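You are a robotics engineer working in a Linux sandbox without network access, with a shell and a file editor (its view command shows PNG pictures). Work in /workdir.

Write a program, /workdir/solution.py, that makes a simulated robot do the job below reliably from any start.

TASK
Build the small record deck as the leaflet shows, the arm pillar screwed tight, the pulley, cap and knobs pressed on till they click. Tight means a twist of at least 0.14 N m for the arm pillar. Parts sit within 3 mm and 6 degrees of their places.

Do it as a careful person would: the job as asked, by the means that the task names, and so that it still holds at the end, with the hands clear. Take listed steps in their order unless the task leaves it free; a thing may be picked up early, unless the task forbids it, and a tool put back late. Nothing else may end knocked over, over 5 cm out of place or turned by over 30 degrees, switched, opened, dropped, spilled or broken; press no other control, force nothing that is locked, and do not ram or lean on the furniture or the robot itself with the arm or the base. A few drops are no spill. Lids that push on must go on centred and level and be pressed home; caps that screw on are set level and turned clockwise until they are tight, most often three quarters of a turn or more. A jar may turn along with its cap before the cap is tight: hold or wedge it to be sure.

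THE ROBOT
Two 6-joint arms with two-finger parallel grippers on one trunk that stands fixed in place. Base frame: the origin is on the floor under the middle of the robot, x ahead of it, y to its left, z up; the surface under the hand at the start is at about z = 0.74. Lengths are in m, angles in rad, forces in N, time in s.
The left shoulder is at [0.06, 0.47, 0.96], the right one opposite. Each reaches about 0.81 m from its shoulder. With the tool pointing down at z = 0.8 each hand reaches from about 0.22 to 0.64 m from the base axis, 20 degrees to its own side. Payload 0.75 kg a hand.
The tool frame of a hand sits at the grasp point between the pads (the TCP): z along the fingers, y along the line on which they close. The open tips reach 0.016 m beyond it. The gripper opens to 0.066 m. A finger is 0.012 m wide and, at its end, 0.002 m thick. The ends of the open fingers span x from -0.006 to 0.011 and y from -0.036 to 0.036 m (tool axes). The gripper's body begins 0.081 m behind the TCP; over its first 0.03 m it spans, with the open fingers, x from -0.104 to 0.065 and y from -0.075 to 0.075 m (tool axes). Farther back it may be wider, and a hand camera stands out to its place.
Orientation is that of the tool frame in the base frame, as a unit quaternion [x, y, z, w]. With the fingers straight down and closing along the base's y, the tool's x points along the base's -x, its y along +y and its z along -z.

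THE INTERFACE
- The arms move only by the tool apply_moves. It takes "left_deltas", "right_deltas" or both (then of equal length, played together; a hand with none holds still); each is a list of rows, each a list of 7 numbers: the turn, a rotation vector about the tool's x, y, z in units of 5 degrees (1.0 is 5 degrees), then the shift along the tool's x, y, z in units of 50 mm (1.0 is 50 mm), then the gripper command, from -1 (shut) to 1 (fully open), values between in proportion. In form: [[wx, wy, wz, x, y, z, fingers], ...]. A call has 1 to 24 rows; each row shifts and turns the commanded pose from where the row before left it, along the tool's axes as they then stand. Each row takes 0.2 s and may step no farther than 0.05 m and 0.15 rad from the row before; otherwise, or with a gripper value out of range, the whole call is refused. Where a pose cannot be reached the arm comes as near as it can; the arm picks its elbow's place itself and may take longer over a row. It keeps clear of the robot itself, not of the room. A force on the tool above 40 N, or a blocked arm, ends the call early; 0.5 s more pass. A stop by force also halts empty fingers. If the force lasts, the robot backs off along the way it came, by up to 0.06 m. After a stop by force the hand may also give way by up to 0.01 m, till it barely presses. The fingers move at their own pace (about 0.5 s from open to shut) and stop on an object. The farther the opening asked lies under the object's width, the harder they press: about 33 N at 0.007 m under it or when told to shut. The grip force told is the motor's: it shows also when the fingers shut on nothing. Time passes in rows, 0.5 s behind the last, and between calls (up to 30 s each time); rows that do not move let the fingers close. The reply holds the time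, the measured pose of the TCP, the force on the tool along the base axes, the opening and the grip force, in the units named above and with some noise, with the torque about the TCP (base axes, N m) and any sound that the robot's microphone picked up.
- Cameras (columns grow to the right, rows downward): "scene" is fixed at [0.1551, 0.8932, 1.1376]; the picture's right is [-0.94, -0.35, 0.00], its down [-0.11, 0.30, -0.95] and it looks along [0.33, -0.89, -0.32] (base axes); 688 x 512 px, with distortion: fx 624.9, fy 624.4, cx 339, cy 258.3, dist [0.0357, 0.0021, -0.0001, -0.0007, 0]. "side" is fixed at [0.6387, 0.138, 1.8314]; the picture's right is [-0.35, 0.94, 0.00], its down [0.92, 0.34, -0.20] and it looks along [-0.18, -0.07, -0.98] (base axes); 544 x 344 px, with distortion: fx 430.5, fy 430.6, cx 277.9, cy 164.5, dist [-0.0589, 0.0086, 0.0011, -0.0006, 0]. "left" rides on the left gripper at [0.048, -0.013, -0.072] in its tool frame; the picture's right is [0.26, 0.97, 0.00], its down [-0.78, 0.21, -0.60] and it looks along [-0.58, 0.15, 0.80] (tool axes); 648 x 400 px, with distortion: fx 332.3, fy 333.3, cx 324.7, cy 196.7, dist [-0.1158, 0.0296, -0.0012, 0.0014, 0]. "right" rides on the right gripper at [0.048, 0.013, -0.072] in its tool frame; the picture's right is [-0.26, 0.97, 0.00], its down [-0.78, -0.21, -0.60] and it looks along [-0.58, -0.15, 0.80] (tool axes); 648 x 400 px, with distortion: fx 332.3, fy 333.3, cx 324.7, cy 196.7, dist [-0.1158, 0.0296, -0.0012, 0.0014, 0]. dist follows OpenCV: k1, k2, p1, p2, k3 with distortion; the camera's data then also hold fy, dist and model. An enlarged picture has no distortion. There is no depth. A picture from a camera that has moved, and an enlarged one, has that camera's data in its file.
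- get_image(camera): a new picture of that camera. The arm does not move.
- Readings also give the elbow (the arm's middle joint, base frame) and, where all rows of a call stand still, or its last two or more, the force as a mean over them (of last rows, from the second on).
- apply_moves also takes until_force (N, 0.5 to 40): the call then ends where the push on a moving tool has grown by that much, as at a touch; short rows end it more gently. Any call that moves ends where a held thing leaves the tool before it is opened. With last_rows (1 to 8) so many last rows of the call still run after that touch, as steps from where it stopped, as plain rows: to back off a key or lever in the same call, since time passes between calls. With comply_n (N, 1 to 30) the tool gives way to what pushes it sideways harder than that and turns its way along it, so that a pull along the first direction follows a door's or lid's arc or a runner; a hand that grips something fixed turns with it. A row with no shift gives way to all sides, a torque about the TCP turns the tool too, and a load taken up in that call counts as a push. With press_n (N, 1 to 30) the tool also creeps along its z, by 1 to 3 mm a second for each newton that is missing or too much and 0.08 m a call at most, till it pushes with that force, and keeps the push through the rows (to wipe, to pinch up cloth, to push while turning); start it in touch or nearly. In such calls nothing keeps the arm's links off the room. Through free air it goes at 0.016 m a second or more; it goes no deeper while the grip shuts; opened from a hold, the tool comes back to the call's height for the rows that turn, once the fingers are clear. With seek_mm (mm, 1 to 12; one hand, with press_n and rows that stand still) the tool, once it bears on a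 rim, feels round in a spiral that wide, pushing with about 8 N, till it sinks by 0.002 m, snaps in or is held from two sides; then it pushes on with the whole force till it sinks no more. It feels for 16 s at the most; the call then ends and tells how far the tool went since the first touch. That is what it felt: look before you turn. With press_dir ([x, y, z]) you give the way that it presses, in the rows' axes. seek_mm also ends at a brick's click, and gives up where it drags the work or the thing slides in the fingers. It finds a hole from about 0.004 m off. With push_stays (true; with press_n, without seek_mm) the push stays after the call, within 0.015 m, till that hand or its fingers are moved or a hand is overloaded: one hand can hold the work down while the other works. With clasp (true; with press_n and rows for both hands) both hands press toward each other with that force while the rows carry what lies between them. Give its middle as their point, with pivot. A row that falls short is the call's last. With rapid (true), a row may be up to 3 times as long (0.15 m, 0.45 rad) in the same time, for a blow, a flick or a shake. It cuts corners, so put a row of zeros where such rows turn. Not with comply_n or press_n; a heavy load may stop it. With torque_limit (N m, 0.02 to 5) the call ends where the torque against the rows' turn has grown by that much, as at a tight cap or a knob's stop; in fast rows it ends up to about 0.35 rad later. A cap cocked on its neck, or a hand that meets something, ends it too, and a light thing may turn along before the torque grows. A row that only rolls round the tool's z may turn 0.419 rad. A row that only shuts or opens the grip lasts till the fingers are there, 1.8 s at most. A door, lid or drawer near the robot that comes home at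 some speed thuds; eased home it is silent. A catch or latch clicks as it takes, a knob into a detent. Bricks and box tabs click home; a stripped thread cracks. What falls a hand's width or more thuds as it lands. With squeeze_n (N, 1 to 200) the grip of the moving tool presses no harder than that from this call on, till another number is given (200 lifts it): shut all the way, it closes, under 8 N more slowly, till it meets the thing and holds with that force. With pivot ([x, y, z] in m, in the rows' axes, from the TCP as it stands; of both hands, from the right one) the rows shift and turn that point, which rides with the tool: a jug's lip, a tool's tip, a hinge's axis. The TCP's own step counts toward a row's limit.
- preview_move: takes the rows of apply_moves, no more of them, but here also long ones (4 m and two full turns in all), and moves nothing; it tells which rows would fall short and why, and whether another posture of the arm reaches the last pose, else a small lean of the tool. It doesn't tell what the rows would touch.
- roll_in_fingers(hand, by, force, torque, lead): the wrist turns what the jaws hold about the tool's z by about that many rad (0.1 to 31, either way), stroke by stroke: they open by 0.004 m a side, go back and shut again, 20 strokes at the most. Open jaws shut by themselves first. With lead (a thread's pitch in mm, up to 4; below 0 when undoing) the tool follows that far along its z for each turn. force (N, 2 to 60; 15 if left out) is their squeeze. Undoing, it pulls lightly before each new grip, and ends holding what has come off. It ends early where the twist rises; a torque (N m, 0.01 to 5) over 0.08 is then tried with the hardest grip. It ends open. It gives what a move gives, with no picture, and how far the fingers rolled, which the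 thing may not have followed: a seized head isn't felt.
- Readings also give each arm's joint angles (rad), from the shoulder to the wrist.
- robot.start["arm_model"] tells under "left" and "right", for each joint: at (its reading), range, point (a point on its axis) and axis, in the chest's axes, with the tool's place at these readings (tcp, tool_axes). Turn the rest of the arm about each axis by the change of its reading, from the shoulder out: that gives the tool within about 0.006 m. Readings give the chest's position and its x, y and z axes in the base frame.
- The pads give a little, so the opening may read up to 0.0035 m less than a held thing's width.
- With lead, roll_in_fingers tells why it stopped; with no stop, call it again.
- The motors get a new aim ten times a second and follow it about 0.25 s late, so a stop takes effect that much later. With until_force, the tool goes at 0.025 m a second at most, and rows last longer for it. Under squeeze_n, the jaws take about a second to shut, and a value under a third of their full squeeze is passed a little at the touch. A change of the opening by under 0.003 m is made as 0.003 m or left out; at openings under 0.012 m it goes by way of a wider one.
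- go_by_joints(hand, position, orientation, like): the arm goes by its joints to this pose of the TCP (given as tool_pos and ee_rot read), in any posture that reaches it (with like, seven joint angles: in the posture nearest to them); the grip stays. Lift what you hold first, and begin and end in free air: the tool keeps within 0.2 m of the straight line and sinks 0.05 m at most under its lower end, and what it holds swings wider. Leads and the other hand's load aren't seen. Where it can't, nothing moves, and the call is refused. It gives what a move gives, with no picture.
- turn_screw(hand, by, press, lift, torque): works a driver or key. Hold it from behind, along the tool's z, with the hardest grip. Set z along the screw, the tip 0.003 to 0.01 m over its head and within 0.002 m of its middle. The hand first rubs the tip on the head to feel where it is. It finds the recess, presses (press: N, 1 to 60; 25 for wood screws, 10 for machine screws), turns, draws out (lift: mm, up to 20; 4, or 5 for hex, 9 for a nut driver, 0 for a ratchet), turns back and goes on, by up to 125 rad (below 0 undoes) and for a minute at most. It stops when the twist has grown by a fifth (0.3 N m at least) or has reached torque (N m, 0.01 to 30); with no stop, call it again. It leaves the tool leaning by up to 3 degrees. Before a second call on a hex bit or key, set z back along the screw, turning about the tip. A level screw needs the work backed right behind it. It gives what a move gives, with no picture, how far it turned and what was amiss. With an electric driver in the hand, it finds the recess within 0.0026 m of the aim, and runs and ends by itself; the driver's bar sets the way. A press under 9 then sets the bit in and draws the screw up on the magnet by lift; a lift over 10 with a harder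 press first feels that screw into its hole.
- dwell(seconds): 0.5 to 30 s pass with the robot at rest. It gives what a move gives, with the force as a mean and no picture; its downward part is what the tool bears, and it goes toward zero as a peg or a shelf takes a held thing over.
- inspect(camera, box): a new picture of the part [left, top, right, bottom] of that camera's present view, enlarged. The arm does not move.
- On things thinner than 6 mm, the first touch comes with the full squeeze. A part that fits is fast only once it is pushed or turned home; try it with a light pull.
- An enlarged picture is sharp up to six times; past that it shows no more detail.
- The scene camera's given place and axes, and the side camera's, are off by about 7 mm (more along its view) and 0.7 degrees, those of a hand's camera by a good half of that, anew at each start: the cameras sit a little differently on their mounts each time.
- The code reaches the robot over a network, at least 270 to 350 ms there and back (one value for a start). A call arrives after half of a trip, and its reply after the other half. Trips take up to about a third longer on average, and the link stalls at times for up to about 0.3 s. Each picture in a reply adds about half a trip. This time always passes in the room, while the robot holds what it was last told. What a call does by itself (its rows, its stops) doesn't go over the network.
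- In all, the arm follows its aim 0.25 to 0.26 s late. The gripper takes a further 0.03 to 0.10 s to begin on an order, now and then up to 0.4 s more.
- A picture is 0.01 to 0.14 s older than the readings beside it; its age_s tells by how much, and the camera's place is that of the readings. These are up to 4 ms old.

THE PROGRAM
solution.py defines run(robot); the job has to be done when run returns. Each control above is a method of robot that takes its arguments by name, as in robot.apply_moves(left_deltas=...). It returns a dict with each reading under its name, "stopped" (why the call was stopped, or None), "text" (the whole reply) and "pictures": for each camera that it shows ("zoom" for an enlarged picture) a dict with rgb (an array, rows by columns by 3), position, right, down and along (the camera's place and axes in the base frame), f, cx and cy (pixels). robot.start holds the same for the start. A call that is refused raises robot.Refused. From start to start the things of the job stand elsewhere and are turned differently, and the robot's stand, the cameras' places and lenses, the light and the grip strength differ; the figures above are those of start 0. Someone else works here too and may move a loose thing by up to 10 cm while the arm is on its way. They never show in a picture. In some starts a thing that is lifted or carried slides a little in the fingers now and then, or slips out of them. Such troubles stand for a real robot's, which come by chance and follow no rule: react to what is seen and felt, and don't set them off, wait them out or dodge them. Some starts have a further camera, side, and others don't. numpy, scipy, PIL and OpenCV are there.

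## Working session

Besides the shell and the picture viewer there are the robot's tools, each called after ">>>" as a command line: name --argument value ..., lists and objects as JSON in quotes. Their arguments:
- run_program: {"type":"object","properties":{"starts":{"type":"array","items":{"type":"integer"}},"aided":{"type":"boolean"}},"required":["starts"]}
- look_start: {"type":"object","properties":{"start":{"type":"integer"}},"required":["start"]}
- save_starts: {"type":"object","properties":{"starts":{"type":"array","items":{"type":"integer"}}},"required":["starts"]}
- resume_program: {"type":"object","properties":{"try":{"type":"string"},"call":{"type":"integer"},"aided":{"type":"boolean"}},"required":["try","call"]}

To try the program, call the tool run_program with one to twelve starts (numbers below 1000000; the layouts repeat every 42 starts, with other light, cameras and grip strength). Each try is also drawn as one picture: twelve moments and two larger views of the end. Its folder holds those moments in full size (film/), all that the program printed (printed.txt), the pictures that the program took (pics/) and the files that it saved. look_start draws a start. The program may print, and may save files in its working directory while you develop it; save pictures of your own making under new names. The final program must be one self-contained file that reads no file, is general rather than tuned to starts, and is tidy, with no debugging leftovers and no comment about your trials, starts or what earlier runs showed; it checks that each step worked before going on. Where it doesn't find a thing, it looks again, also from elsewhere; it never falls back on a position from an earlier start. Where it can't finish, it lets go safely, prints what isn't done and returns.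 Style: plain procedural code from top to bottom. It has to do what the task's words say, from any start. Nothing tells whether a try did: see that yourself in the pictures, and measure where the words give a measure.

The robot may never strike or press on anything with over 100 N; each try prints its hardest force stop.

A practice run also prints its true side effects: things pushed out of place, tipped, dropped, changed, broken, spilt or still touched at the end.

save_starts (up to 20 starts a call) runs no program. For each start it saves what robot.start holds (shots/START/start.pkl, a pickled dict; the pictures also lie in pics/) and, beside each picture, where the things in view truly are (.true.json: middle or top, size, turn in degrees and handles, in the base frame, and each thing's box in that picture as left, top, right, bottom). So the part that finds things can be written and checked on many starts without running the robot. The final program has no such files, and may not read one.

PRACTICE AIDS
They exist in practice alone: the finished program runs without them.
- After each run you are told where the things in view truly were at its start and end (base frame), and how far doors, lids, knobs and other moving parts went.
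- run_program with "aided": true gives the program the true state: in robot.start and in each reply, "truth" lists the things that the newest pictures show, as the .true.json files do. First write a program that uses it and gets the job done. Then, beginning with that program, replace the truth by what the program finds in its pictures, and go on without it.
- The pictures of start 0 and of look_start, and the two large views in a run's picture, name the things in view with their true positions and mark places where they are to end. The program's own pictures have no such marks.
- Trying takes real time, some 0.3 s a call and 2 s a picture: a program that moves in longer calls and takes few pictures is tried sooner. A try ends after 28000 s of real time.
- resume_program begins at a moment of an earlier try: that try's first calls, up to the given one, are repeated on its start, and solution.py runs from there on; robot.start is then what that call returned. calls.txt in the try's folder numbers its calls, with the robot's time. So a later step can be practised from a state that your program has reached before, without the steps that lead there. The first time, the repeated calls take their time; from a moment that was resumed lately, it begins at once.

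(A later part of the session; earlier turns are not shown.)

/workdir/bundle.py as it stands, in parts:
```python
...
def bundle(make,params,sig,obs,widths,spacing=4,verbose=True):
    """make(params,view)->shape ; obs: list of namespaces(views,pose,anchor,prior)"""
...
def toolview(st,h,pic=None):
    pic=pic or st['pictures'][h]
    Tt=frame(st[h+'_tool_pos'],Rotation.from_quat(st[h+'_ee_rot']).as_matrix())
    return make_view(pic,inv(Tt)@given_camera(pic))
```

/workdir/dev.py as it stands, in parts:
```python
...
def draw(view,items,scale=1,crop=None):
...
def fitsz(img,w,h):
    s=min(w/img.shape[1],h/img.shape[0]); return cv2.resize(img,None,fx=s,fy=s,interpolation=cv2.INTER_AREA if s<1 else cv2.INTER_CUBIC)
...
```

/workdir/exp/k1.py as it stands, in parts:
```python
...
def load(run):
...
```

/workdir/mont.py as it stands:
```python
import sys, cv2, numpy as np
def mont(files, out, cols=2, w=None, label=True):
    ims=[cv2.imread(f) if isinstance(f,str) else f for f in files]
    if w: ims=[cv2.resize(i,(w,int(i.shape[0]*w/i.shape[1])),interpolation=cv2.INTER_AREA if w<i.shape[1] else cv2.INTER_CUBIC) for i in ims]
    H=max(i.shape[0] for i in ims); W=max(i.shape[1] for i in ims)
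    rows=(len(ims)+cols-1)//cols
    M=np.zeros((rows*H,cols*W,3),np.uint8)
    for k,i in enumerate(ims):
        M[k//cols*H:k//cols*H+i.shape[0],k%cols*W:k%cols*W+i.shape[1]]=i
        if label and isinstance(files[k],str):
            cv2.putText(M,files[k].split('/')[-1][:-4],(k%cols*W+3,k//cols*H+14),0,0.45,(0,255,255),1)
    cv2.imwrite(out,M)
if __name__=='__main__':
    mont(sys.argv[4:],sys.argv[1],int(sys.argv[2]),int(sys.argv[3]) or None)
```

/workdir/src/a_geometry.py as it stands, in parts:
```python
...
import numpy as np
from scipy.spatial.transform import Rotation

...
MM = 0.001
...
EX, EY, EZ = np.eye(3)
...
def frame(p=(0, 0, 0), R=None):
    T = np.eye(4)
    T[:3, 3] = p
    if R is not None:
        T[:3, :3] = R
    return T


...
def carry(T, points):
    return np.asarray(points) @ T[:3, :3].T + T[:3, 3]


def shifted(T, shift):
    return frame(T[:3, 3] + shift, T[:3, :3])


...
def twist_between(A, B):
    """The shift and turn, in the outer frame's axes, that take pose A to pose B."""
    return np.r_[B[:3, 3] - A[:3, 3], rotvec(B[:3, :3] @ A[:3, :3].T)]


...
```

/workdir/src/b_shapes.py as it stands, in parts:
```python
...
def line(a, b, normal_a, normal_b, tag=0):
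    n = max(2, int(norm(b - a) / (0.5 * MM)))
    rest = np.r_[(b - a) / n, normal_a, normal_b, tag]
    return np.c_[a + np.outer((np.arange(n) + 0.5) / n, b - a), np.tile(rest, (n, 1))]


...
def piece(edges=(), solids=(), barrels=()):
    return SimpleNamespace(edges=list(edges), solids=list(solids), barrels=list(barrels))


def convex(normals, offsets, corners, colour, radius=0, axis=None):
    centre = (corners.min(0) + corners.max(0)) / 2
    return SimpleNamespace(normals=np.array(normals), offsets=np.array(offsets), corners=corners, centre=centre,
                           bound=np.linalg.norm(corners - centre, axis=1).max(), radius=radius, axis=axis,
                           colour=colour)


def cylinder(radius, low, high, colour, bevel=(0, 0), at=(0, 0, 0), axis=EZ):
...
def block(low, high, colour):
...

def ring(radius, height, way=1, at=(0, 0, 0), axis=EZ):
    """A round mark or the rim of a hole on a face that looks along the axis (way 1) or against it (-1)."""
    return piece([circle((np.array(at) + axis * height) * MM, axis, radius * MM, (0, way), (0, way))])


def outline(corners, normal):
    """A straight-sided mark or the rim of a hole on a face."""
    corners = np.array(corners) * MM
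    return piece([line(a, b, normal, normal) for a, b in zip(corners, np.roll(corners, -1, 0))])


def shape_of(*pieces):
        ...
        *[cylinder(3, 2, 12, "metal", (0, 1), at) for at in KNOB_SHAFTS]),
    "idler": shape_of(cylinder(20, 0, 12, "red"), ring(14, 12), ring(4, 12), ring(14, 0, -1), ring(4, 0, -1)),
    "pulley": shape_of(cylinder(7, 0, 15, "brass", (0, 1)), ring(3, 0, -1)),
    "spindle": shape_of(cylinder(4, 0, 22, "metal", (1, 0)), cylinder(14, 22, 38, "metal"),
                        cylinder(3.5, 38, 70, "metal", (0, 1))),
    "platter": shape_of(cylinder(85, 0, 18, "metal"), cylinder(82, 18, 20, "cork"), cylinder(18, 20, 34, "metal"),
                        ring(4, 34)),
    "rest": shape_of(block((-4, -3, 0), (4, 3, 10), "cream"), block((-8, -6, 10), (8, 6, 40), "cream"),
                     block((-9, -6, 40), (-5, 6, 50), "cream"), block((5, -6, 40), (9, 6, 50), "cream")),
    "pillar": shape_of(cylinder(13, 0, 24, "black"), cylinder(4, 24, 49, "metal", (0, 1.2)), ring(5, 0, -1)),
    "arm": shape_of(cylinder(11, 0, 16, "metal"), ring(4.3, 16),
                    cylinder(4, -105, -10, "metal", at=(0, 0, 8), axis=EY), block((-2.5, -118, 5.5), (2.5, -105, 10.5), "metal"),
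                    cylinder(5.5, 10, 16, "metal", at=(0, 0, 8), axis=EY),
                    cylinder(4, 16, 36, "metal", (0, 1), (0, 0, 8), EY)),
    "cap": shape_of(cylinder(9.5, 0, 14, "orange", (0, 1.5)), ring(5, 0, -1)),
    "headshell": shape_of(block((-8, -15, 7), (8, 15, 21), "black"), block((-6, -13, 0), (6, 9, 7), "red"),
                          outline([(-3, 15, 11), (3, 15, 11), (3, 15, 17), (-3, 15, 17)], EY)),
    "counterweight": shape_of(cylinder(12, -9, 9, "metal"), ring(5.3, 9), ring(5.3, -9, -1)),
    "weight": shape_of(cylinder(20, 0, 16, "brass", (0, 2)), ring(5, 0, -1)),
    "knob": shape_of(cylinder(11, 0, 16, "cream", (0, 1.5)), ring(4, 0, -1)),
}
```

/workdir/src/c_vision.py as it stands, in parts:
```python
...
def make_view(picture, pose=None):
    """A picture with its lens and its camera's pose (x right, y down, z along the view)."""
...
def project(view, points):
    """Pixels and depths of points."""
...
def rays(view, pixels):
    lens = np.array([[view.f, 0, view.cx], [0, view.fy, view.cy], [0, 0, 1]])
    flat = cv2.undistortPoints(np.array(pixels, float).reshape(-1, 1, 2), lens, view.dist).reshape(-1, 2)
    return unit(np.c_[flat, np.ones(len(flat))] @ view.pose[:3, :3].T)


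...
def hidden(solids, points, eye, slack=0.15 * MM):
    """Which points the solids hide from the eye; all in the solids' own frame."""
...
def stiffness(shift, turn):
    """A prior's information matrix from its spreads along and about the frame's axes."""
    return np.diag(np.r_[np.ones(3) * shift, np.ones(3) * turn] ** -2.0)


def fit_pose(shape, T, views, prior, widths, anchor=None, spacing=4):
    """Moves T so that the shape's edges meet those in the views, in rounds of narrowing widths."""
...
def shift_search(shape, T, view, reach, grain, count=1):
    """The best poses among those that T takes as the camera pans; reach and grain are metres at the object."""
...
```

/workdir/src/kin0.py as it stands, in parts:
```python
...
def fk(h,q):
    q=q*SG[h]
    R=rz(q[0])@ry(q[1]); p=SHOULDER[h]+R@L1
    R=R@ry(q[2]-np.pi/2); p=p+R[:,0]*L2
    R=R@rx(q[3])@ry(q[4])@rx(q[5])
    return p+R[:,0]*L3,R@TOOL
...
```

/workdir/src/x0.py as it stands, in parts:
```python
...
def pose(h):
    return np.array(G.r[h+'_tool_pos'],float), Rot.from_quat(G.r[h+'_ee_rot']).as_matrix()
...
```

View /workdir/tmp/a.png

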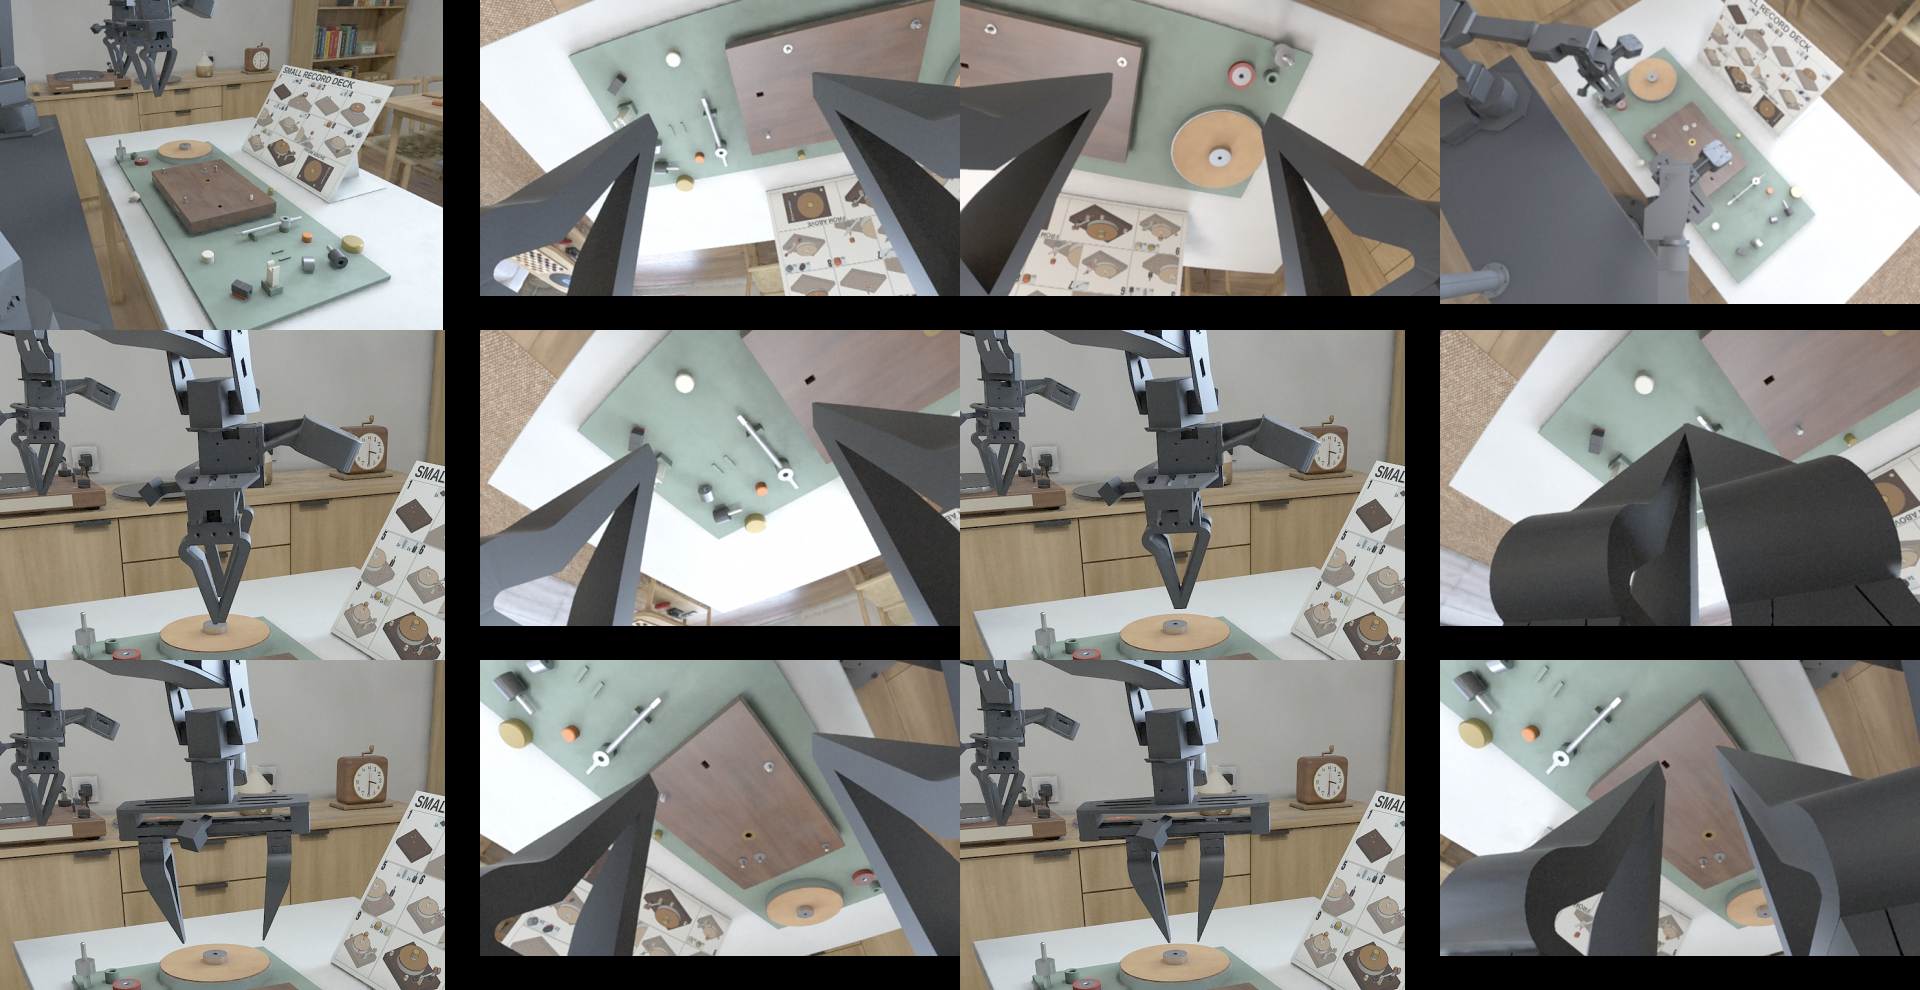

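```bash
cd /workdir && cat > exp/f3.py <<'E'
from bundle import *
def make(p,v):
    out=[]
    for s in (-1,1):
        def P(x,y,z): return np.array([x,s*(v.gap/2+y),z])*MM
        z1=-20; n=-s*EY; yv=p.y0+(p.yi-p.y0)*(p.zt-p.zv)/(p.zt-z1)
        a,b=P(p.xa,p.y0,p.zt),P(p.xb,p.y0,p.zt); V=P(p.xv,yv,p.zv)
        if v.gap>40 or s*v.pose[1,3]<0:
            out+=[line(a,b,n,n),line(a,P(p.xc,p.yi,z1),n,n),line(V,P(p.xe,p.yi,z1),n,n),line(V,P(p.xf,p.yi,z1),n,n)]
        out+=[line(P(p.xb,p.t,p.zt),P(p.xd,p.yo,z1),EX,EX), line(b,P(p.xd,p.yi,z1),EX,EX)]
    return SimpleNamespace(edges=np.vstack([np.c_[e[:,:12],np.full(len(e),i)] for i,e in enumerate(out)]),barrels=[],solids=[])
par=dict(xa=-1.57,xb=9.03,zt=15.9,y0=0.4,yi=3.24,xc=-13.06,xd=19.6,xv=2.62,zv=-2.86,xe=-2.96,xf=6.3,t=1.5,yo=16)
obs=[]
def add(views):
    c=views[0].pose[:3,3]
    J=np.eye(6); J[:3,3:]=-np.array([[0,-c[2],c[1]],[c[2],0,-c[0]],[-c[1],c[0],0]])
    obs.append(SimpleNamespace(views=views,pose=np.eye(4),anchor=np.eye(4),prior=J.T@stiffness(0.0025,0.3*DEG)@J))
for s in range(20):
    st=pickle.load(open(f'shots/{s}/start.pkl','rb'))
    for h in ('right','left'):
        v=toolview(st,h); v.gap=66.; add([v])
for run in ('005_start5','005_start9'):
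    L=pickle.load(open(f'runs/{run}/log.pkl','rb')); vs=[]
    for e in L:
        if e['tag']=='fingers':
            v=toolview(e['state'],'right',e['reply']['pictures']['right']); v.gap=e['state']['right_finger_gap']*1000
            if v.gap>5: vs.append(v)
    print([v.gap for v in vs]); add(vs)
for rnd in range(3):
    for o in obs:
        sh=make(SimpleNamespace(**par),o.views[0]); v=o.views[0]
        best=None
        for s,T in shift_search(sh,np.eye(4),v,0.008,0.0007,3):
            T=frame(T[:3,3])
            r=fit_pose(sh,T,[v],o.prior,[0.003,0.002,0.001,0.0007,0.0005],np.eye(4))
            if best is None or r.score>best.score: best=r
        o.pose=best.pose
    par=bundle(make,par,{'*':3,'zt':0.05},obs,[0.0015,0.001,0.001,0.0006,0.0004,0.0003,0.0003])
tw=np.array([twist_between(o.views[0].pose,inv(o.pose)@o.views[0].pose) for o in obs])*np.r_[[1000]*3,[57.3]*3]
print(tw.mean(0),tw.std(0),np.round([o.score for o in obs],2)); print(tw[-2:], tw[0::2].mean(0), tw[1:-2:2].mean(0))
mont([draw(v,[(make(SimpleNamespace(**par),v),o.pose)]) for o,v in [(obs[0],obs[0].views[0]),(obs[7],obs[7].views[0]),(obs[-2],obs[-2].views[0]),(obs[-2],obs[-2].views[-1])]],'tmp/a.png',2)
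E
time ./py exp/f3.py
```

```text
[66.0, 65.60000000000001, 22.700000000000003]
[65.9, 65.9, 23.7]
score 0.76 xa=-1.49(0.40) xb=9.07(0.39) zt=15.90(0.05) y0=0.22(0.10) yi=3.06(0.13) xc=-12.99(0.43) xd=19.57(0.38) xv=2.71(0.39) zv=-2.62(0.23) xe=-2.92(0.42) xf=6.26(0.40) t=-0.27(0.20) yo=5.04(0.23)
score 0.78 xa=-1.40(0.40) xb=9.15(0.39) zt=15.89(0.05) y0=0.27(0.10) yi=3.08(0.13) xc=-12.82(0.43) xd=19.69(0.38) xv=2.84(0.39) zv=-2.66(0.23) xe=-2.76(0.42) xf=6.38(0.40) t=-0.16(0.20) yo=4.98(0.23)
score 0.78 xa=-1.38(0.40) xb=9.17(0.39) zt=15.89(0.05) y0=0.27(0.10) yi=3.08(0.13) xc=-12.81(0.43) xd=19.70(0.38) xv=2.85(0.39) zv=-2.65(0.23) xe=-2.75(0.42) xf=6.39(0.40) t=-0.16(0.20) yo=4.97(0.23)
[-0.001  0.167  0.295 -0.024  0.008  0.017] [2.628 2.135 3.684 0.239 0.101 0.349] [0.77 0.79 0.72 0.77 0.8  0.82 0.83 0.78 0.81 0.79 0.83 0.83 0.77 0.77 0.74 0.83 0.72 0.8  0.81 0.77 0.78 0.78 0.81 0.82 0.8  0.84 0.74 0.77 0.8  0.72 0.79 0.79 0.77 0.77 0.77 0.82 0.78 0.8  0.75
 0.76 0.56 0.67]
[[ 0.176 -3.951 -0.477  0.064  0.044  0.402]
 [-1.827 -0.065  0.281 -0.284  0.118  0.39 ]] [-0.57  -0.183  1.053 -0.192 -0.005  0.32 ] [ 0.687  0.547 -0.501  0.165  0.017 -0.32 ]
real	0m6.241s
user	0m5.893s
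sys	0m0.348s
```

View /workdir/tmp/a.png

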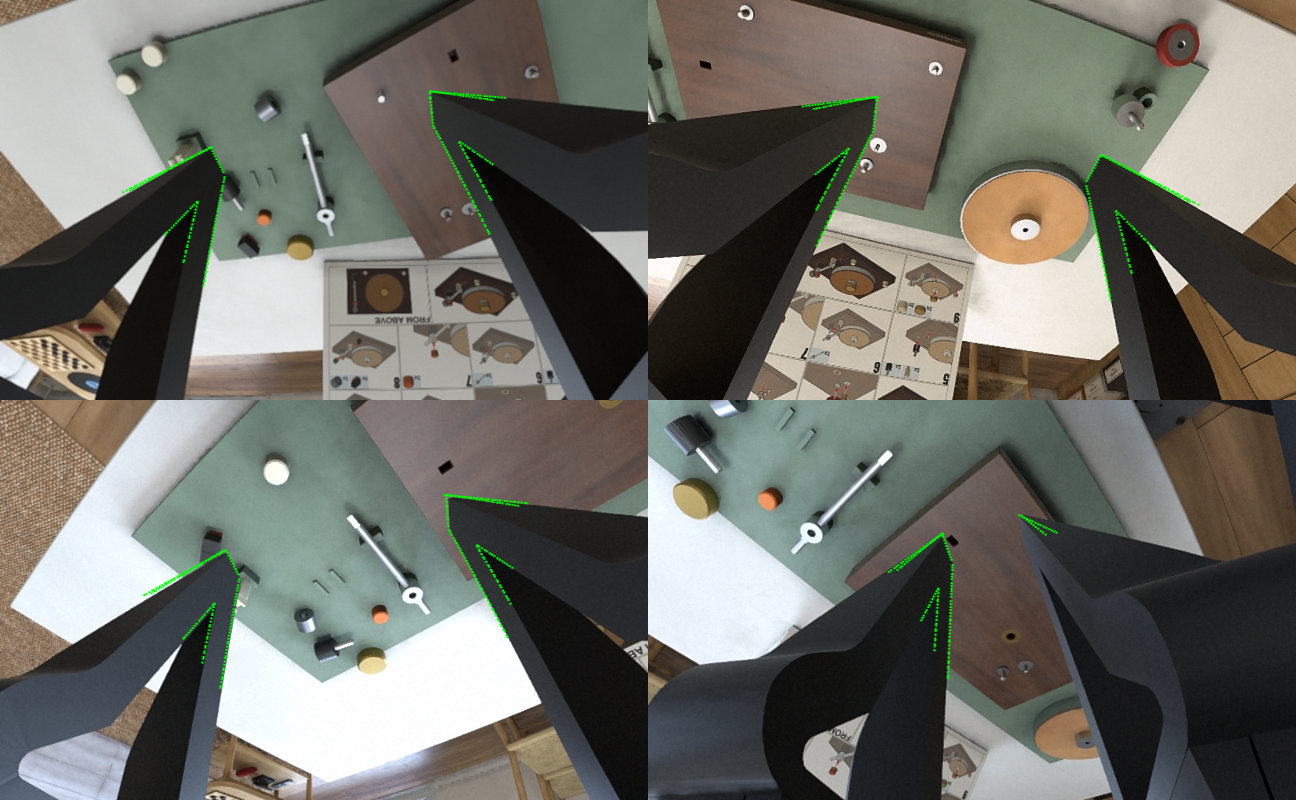

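```bash
cd /workdir && sed -i 's/line(P(p.xb,p.t,p.zt),P(p.xd,p.yo,z1),EX,EX)/line(P(p.xb,p.t,p.zt),P(p.xo,p.yo,z1),EX,EX)/; s/t=1.5,yo=16/t=0.8,yo=14,xo=15/; s/xd=19.6/xd=18.5/' exp/f3.py && ./py exp/f3.py
```

```text
[66.0, 65.60000000000001, 22.700000000000003]
[65.9, 65.9, 23.7]
score 0.83 xa=-1.53(0.40) xb=8.95(0.39) zt=15.89(0.05) y0=0.34(0.10) yi=3.46(0.13) xc=-13.56(0.43) xd=19.73(0.38) xv=2.53(0.39) zv=-2.43(0.22) xe=-3.40(0.41) xf=6.05(0.39) t=0.51(0.18) yo=15.48(0.48) xo=16.37(0.40)
score 0.83 xa=-1.51(0.40) xb=8.96(0.39) zt=15.89(0.05) y0=0.30(0.10) yi=3.43(0.13) xc=-13.56(0.43) xd=19.74(0.38) xv=2.53(0.39) zv=-2.41(0.22) xe=-3.41(0.41) xf=6.07(0.39) t=0.54(0.18) yo=15.73(0.48) xo=16.29(0.40)
score 0.83 xa=-1.51(0.40) xb=8.96(0.39) zt=15.89(0.05) y0=0.30(0.10) yi=3.43(0.13) xc=-13.56(0.43) xd=19.74(0.38) xv=2.54(0.39) zv=-2.41(0.22) xe=-3.41(0.41) xf=6.07(0.39) t=0.54(0.18) yo=15.74(0.48) xo=16.29(0.40)
[-0.     0.139  0.253 -0.02   0.006 -0.014] [2.677 2.181 3.689 0.189 0.101 0.238] [0.81 0.87 0.79 0.85 0.86 0.86 0.86 0.82 0.84 0.86 0.87 0.87 0.82 0.85 0.79 0.87 0.83 0.83 0.85 0.87 0.85 0.87 0.83 0.86 0.86 0.87 0.84 0.82 0.82 0.81 0.86 0.85 0.83 0.85 0.83 0.85 0.85 0.86 0.81
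 0.83 0.61 0.7 ]
[[ 0.236 -4.215 -0.581  0.027  0.024  0.212]
 [-1.745 -0.317  0.15  -0.318  0.057  0.173]] [-0.57  -0.243  1.006 -0.108 -0.003  0.119] [ 0.686  0.564 -0.532  0.087  0.013 -0.163]
```

View /workdir/tmp/a.png

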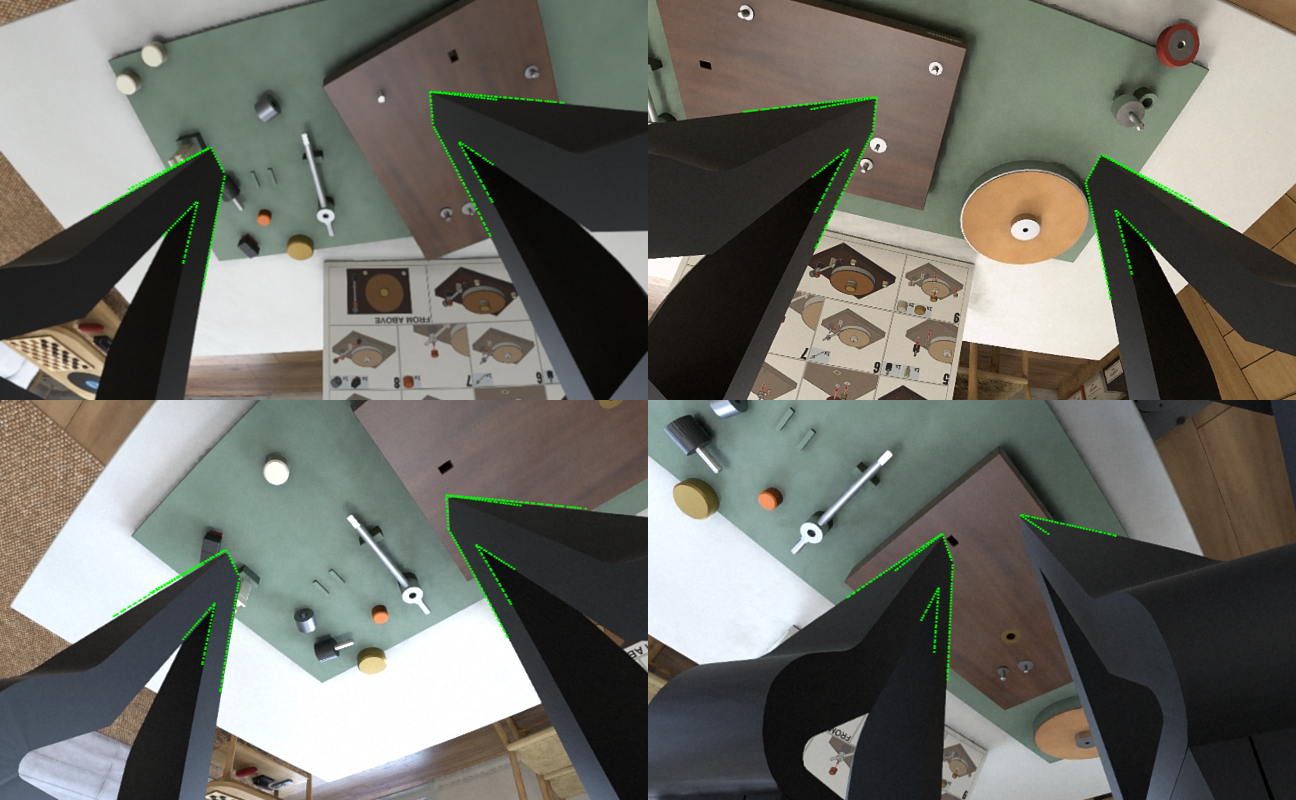

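```bash
cd /workdir && cat > exp/o1.py <<'E'
from dev import *
ims=[]
for s in range(20):
    st=pickle.load(open(f'shots/{s}/start.pkl','rb'))
    if s<3: print(st['chest position'],st['chest axes'],{k:v for k,v in st['pictures']['right'].items() if k!='rgb'})
    if 'side' not in st['pictures']: continue
    th=json.load(open(f'shots/{s}/pics/000_side.true.json'))['things']; B=[t for t in th if 'board' in t['name']][0]
    v=make_view(st['pictures']['side'])
    X,Y=np.meshgrid(np.arange(1.0,0,-0.003),np.arange(0.7,-0.7,-0.003),indexing='ij')
    px=project(v,np.c_[X.ravel(),Y.ravel(),np.full(X.size,0.74)])[0].reshape(X.shape+(2,))
    im=cv2.remap(v.rgb[:,:,::-1].copy(),px.astype(np.float32),None,cv2.INTER_LINEAR)
    for x,c in ((B['centre'][0]+0.16,(0,0,255)),(B['centre'][0]+0.21,(0,255,255)),(0.2,(255,0,0))): r=int((1-x)/0.003); im[r,::3]=c
    cv2.putText(im,str(s),(5,20),0,0.6,(0,255,0),2); ims.append(im)
mont(ims,'tmp/a.png',4)
E
./py exp/o1.py
```

```text
[-0.0002, -0.0001, 0.96] [[1.0, -0.0004, 0.0], [0.0004, 1.0, 0.0], [0.0, 0.0, 1.0]] {'position': array([ 0.284, -0.109,  1.101]), 'right': array([ 0.255,  0.967, -0.011]), 'down': array([ 0.78 , -0.2  ,  0.593]), 'along': array([ 0.571, -0.16 , -0.805]), 'f': 332.3, 'cx': 324.7, 'cy': 196.7, 'fy': 333.3, 'dist': array([-0.116,  0.03 , -0.001,  0.001,  0.   ]), 'model': 'radial', 'age_s': 0.05}
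[0.0001, 0.0001, 0.96] [[1.0, 0.0, 0.0], [0.0, 1.0, 0.0], [0.0, 0.0, 1.0]] {'position': array([ 0.216, -0.106,  1.159]), 'right': array([ 0.255,  0.967, -0.009]), 'down': array([ 0.778, -0.199,  0.596]), 'along': array([ 0.575, -0.159, -0.803]), 'f': 332.3, 'cx': 324.7, 'cy': 196.7, 'fy': 333.3, 'dist': array([-0.116,  0.03 , -0.001,  0.001,  0.   ]), 'model': 'radial', 'age_s': 0.043}
[-0.0, 0.0002, 0.9601] [[1.0, 0.0, 0.0], [0.0, 1.0, 0.0], [0.0, 0.0, 1.0]] {'position': array([ 0.268, -0.304,  1.175]), 'right': array([ 0.253,  0.968, -0.007]), 'down': array([ 0.78 , -0.2  ,  0.593]), 'along': array([ 0.572, -0.155, -0.805]), 'f': 332.3, 'cx': 324.7, 'cy': 196.7, 'fy': 333.3, 'dist': array([-0.116,  0.03 , -0.001,  0.001,  0.   ]), 'model': 'radial', 'age_s': 0.057}
```

View /workdir/tmp/a.png

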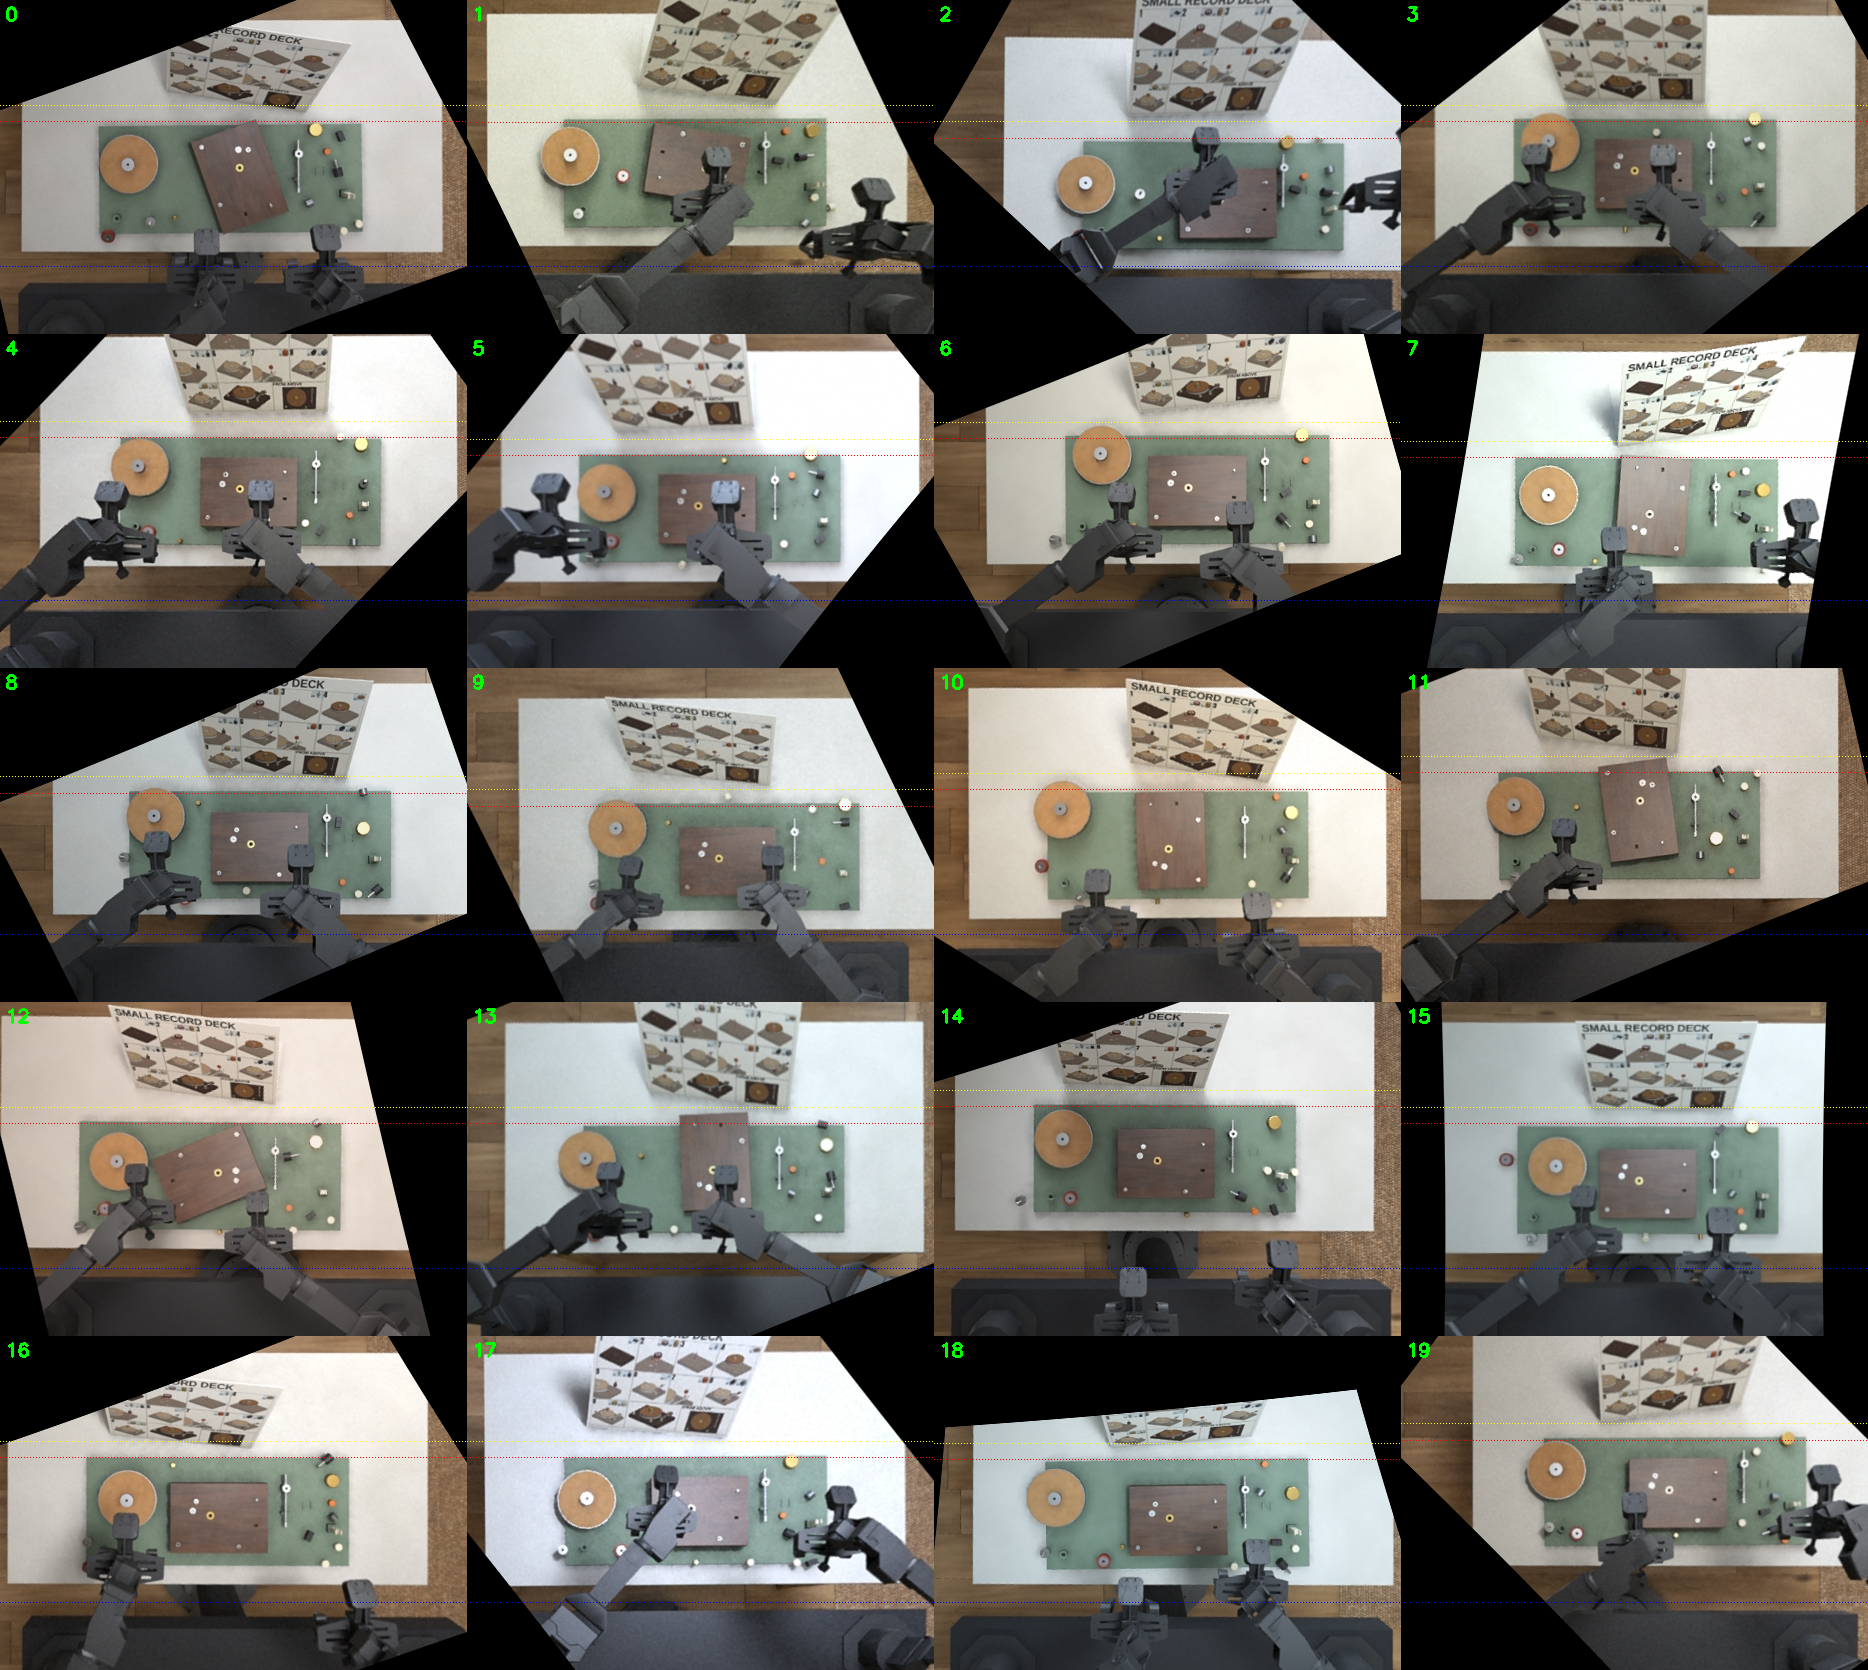

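```bash
cd /workdir && python3 - <<'E'
s=open('src/b_shapes.py').read()
a=s.index('    "idler":')
s=s[:a]+'''    "idler": shape_of(cylinder(20, 0, 12, "red"),
                      ring(14.6, 12), ring(4.3, 12), ring(14.6, 0, -1), ring(4.3, 0, -1)),
    "pulley": shape_of(cylinder(7, 0, 15, "brass", (0, 1)), ring(3.3, 0, -1)),
    "spindle": shape_of(cylinder(5, 0, 24, "metal", (1, 0)), cylinder(14, 24, 42, "metal"),
                        cylinder(3.5, 42, 70, "metal", (0, 1))),
    "platter": shape_of(cylinder(85, 0, 20, "metal"), cylinder(83, 20, 22, "cork"), cylinder(18.5, 22, 34, "metal"),
                        ring(3.7, 34)),
    "rest": shape_of(block((-4.5, -3, 0), (4.5, 3, 10), "cream"), block((-9, -6, 10), (9, 6, 40), "cream"),
                     block((-9, -6, 40), (-5, 6, 50), "cream"), block((5, -6, 40), (9, 6, 50), "cream")),
    "pillar": shape_of(cylinder(13, 0, 24, "black"), cylinder(4, 24, 49, "metal", (0, 1.2)), ring(5, 0, -1)),
    "arm": shape_of(cylinder(11, 0, 16, "metal"), ring(4.2, 16),
                    cylinder(3.6, -101, -10, "metal", at=(0, 0, 8), axis=EY),
                    block((-2.5, -114, 5.5), (2.5, -101, 10.5), "metal"),
                    cylinder(5.5, 10, 16.5, "metal", at=(0, 0, 8), axis=EY),
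                    cylinder(3.5, 16.5, 40, "metal", (0, 1), (0, 0, 8), EY)),
    "cap": shape_of(cylinder(9.5, 0, 14, "orange", (0, 1.5)), ring(5, 0, -1)),
    "headshell": shape_of(block((-8, -15, 7), (8, 15, 21), "black"), block((-6, -13, 0), (6, 9, 7), "red"),
                          outline([(-3, 15, 11), (3, 15, 11), (3, 15, 17), (-3, 15, 17)], EY)),
    "counterweight": shape_of(cylinder(12, -9, 9, "metal"), ring(5.3, 9), ring(5.3, -9, -1)),
    "weight": shape_of(cylinder(20, 0, 16, "brass", (0, 2)), ring(5, 0, -1)),
    "knob": shape_of(cylinder(11, 0, 16, "cream", (0, 1.5)), ring(4, 0, -1)),
}

# The board's frame: the middle of its top, with the plinth's axes as both are laid out.
BOARD_THICKNESS = 10 * MM
BOARD = shape_of(block((-390, -160, -10), (390, 160, 0), "green"))

# The gripper, in the tool frame. A finger's sections are (z, x from, x to, y from, y to), y from its pad outward.
FINGER_TIP = np.array([3.7, 0, 16]) * MM
FINGER_SECTIONS = ((16, -1.5, 9, 0.3, 1.5), (-20, -13.6, 19.7, 3.4, 16.5), (-42, -22, 28, 5, 23), (-81, -16, 20, 6, 26))
GRIPPER_BODY = shape_of(
    block((-24, -75, -108), (26, 75, -81), "black"), block((-26, -26, -230), (26, 26, -108), "black"),
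    hull([(x, y, z) for x, z in ((24, -81), (42, -72), (57, -65), (69, -82), (52, -97), (24, -97)) for y in (-28, 28)]),
    hull([(x, y, z) for x, z in ((-24, -108), (-97, -98), (-110, -118), (-70, -150), (-24, -145)) for y in (-26, 26)]))


def fingers(gap):
    """Both fingers at this opening: their bulk, and the edges that the hand's own camera sees."""
    pieces = []
    for side in (-1, 1):
        def at(x, y, z):
            return np.array([x, side * (gap / MM / 2 + y), z])
        sections = [[at(x, y, s[0]) for x in s[1:3] for y in s[3:5]] for s in FINGER_SECTIONS]
        pieces += [hull(a + b) for a, b in zip(sections, sections[1:])]
        tip, heel, fork = at(8.96, 0.3, 15.9), at(-1.51, 0.3, 15.9), at(2.54, 1.9, -2.41)
        inner = [(heel, tip), (heel, at(-13.56, 3.43, -20)),
                 (fork, at(-3.41, 3.43, -20)), (fork, at(6.07, 3.43, -20))]
        pieces.append(piece([line(a * MM, b * MM, -side * EY, -side * EY) for a, b in inner]))
        pieces.append(piece([line(at(8.96, 0.54, 15.9) * MM, at(16.29, 15.74, -20) * MM, EX, EX)]))
    return shape_of(*pieces)
'''
s=s.replace('''def ring(radius''','''def hull(corners, colour="black"):
    corners = np.array(corners, float) * MM
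    faces = np.unique(ConvexHull(corners).equations.round(7), axis=0)
    return piece(solids=[convex(faces[:, :3], -faces[:, 3], corners, colour)])


def ring(radius''')
open('src/b_shapes.py','w').write(s)
s=open('src/a_geometry.py').read()
s=s.replace("from scipy.spatial.transform","from scipy.spatial import ConvexHull\nfrom scipy.spatial.transform")
open('src/a_geometry.py','w').write(s)
E
cat > exp/g2.py <<'E'
from bundle import *
L=pickle.load(open('runs/005_start5/log.pkl','rb'))
ims=[]
for e in L:
    if e['tag'] not in('gripper','fingers'): continue
    st=e['state']; Tt=frame(st['right_tool_pos'],Rotation.from_quat(st['right_ee_rot']).as_matrix())
    p=list(e['reply']['pictures'].values())[0]; v=make_view(p)
    im=np.ascontiguousarray((255*(p['rgb'][:,:,::-1]/255.)**0.6).astype(np.uint8))
    if e['tag']=='gripper':
        q=np.array(st['right_joint angles'])[[0,1,3,4,5,6]]; exec(open('src/kin0.py').read().split('CAMP=')[0])
        P,R=fk('right',q+np.array([16,-5,6,-35,-23,13])*1e-3); T=frame(P,R)
        for s in fingers(st['right_finger_gap']).solids+GRIPPER_BODY.solids:
            cv2.polylines(im,[cv2.convexHull(project(v,carry(T,s.corners))[0].astype(np.int32))],True,(0,255,0),1)
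    else:
        v=toolview(st,'right',p); v.pose=shifted(v.pose,np.array([0.2,-4.2,-0.6])*MM)
        Y,X=np.mgrid[0:400:6,0:648:6]; px=np.c_[X.ravel(),Y.ravel()]
        hid=hidden(fingers(st['right_finger_gap']).solids,v.pose[:3,3]+rays(v,px)*0.3,v.pose[:3,3])
        for a in px[hid]: im[a[1]:a[1]+2,a[0]:a[0]+2]=(0,255,0)
    ims.append(fitsz(im,480,360))
mont(ims,'tmp/a.png',4)
E
./py exp/g2.py
```

```text
(no output)
```

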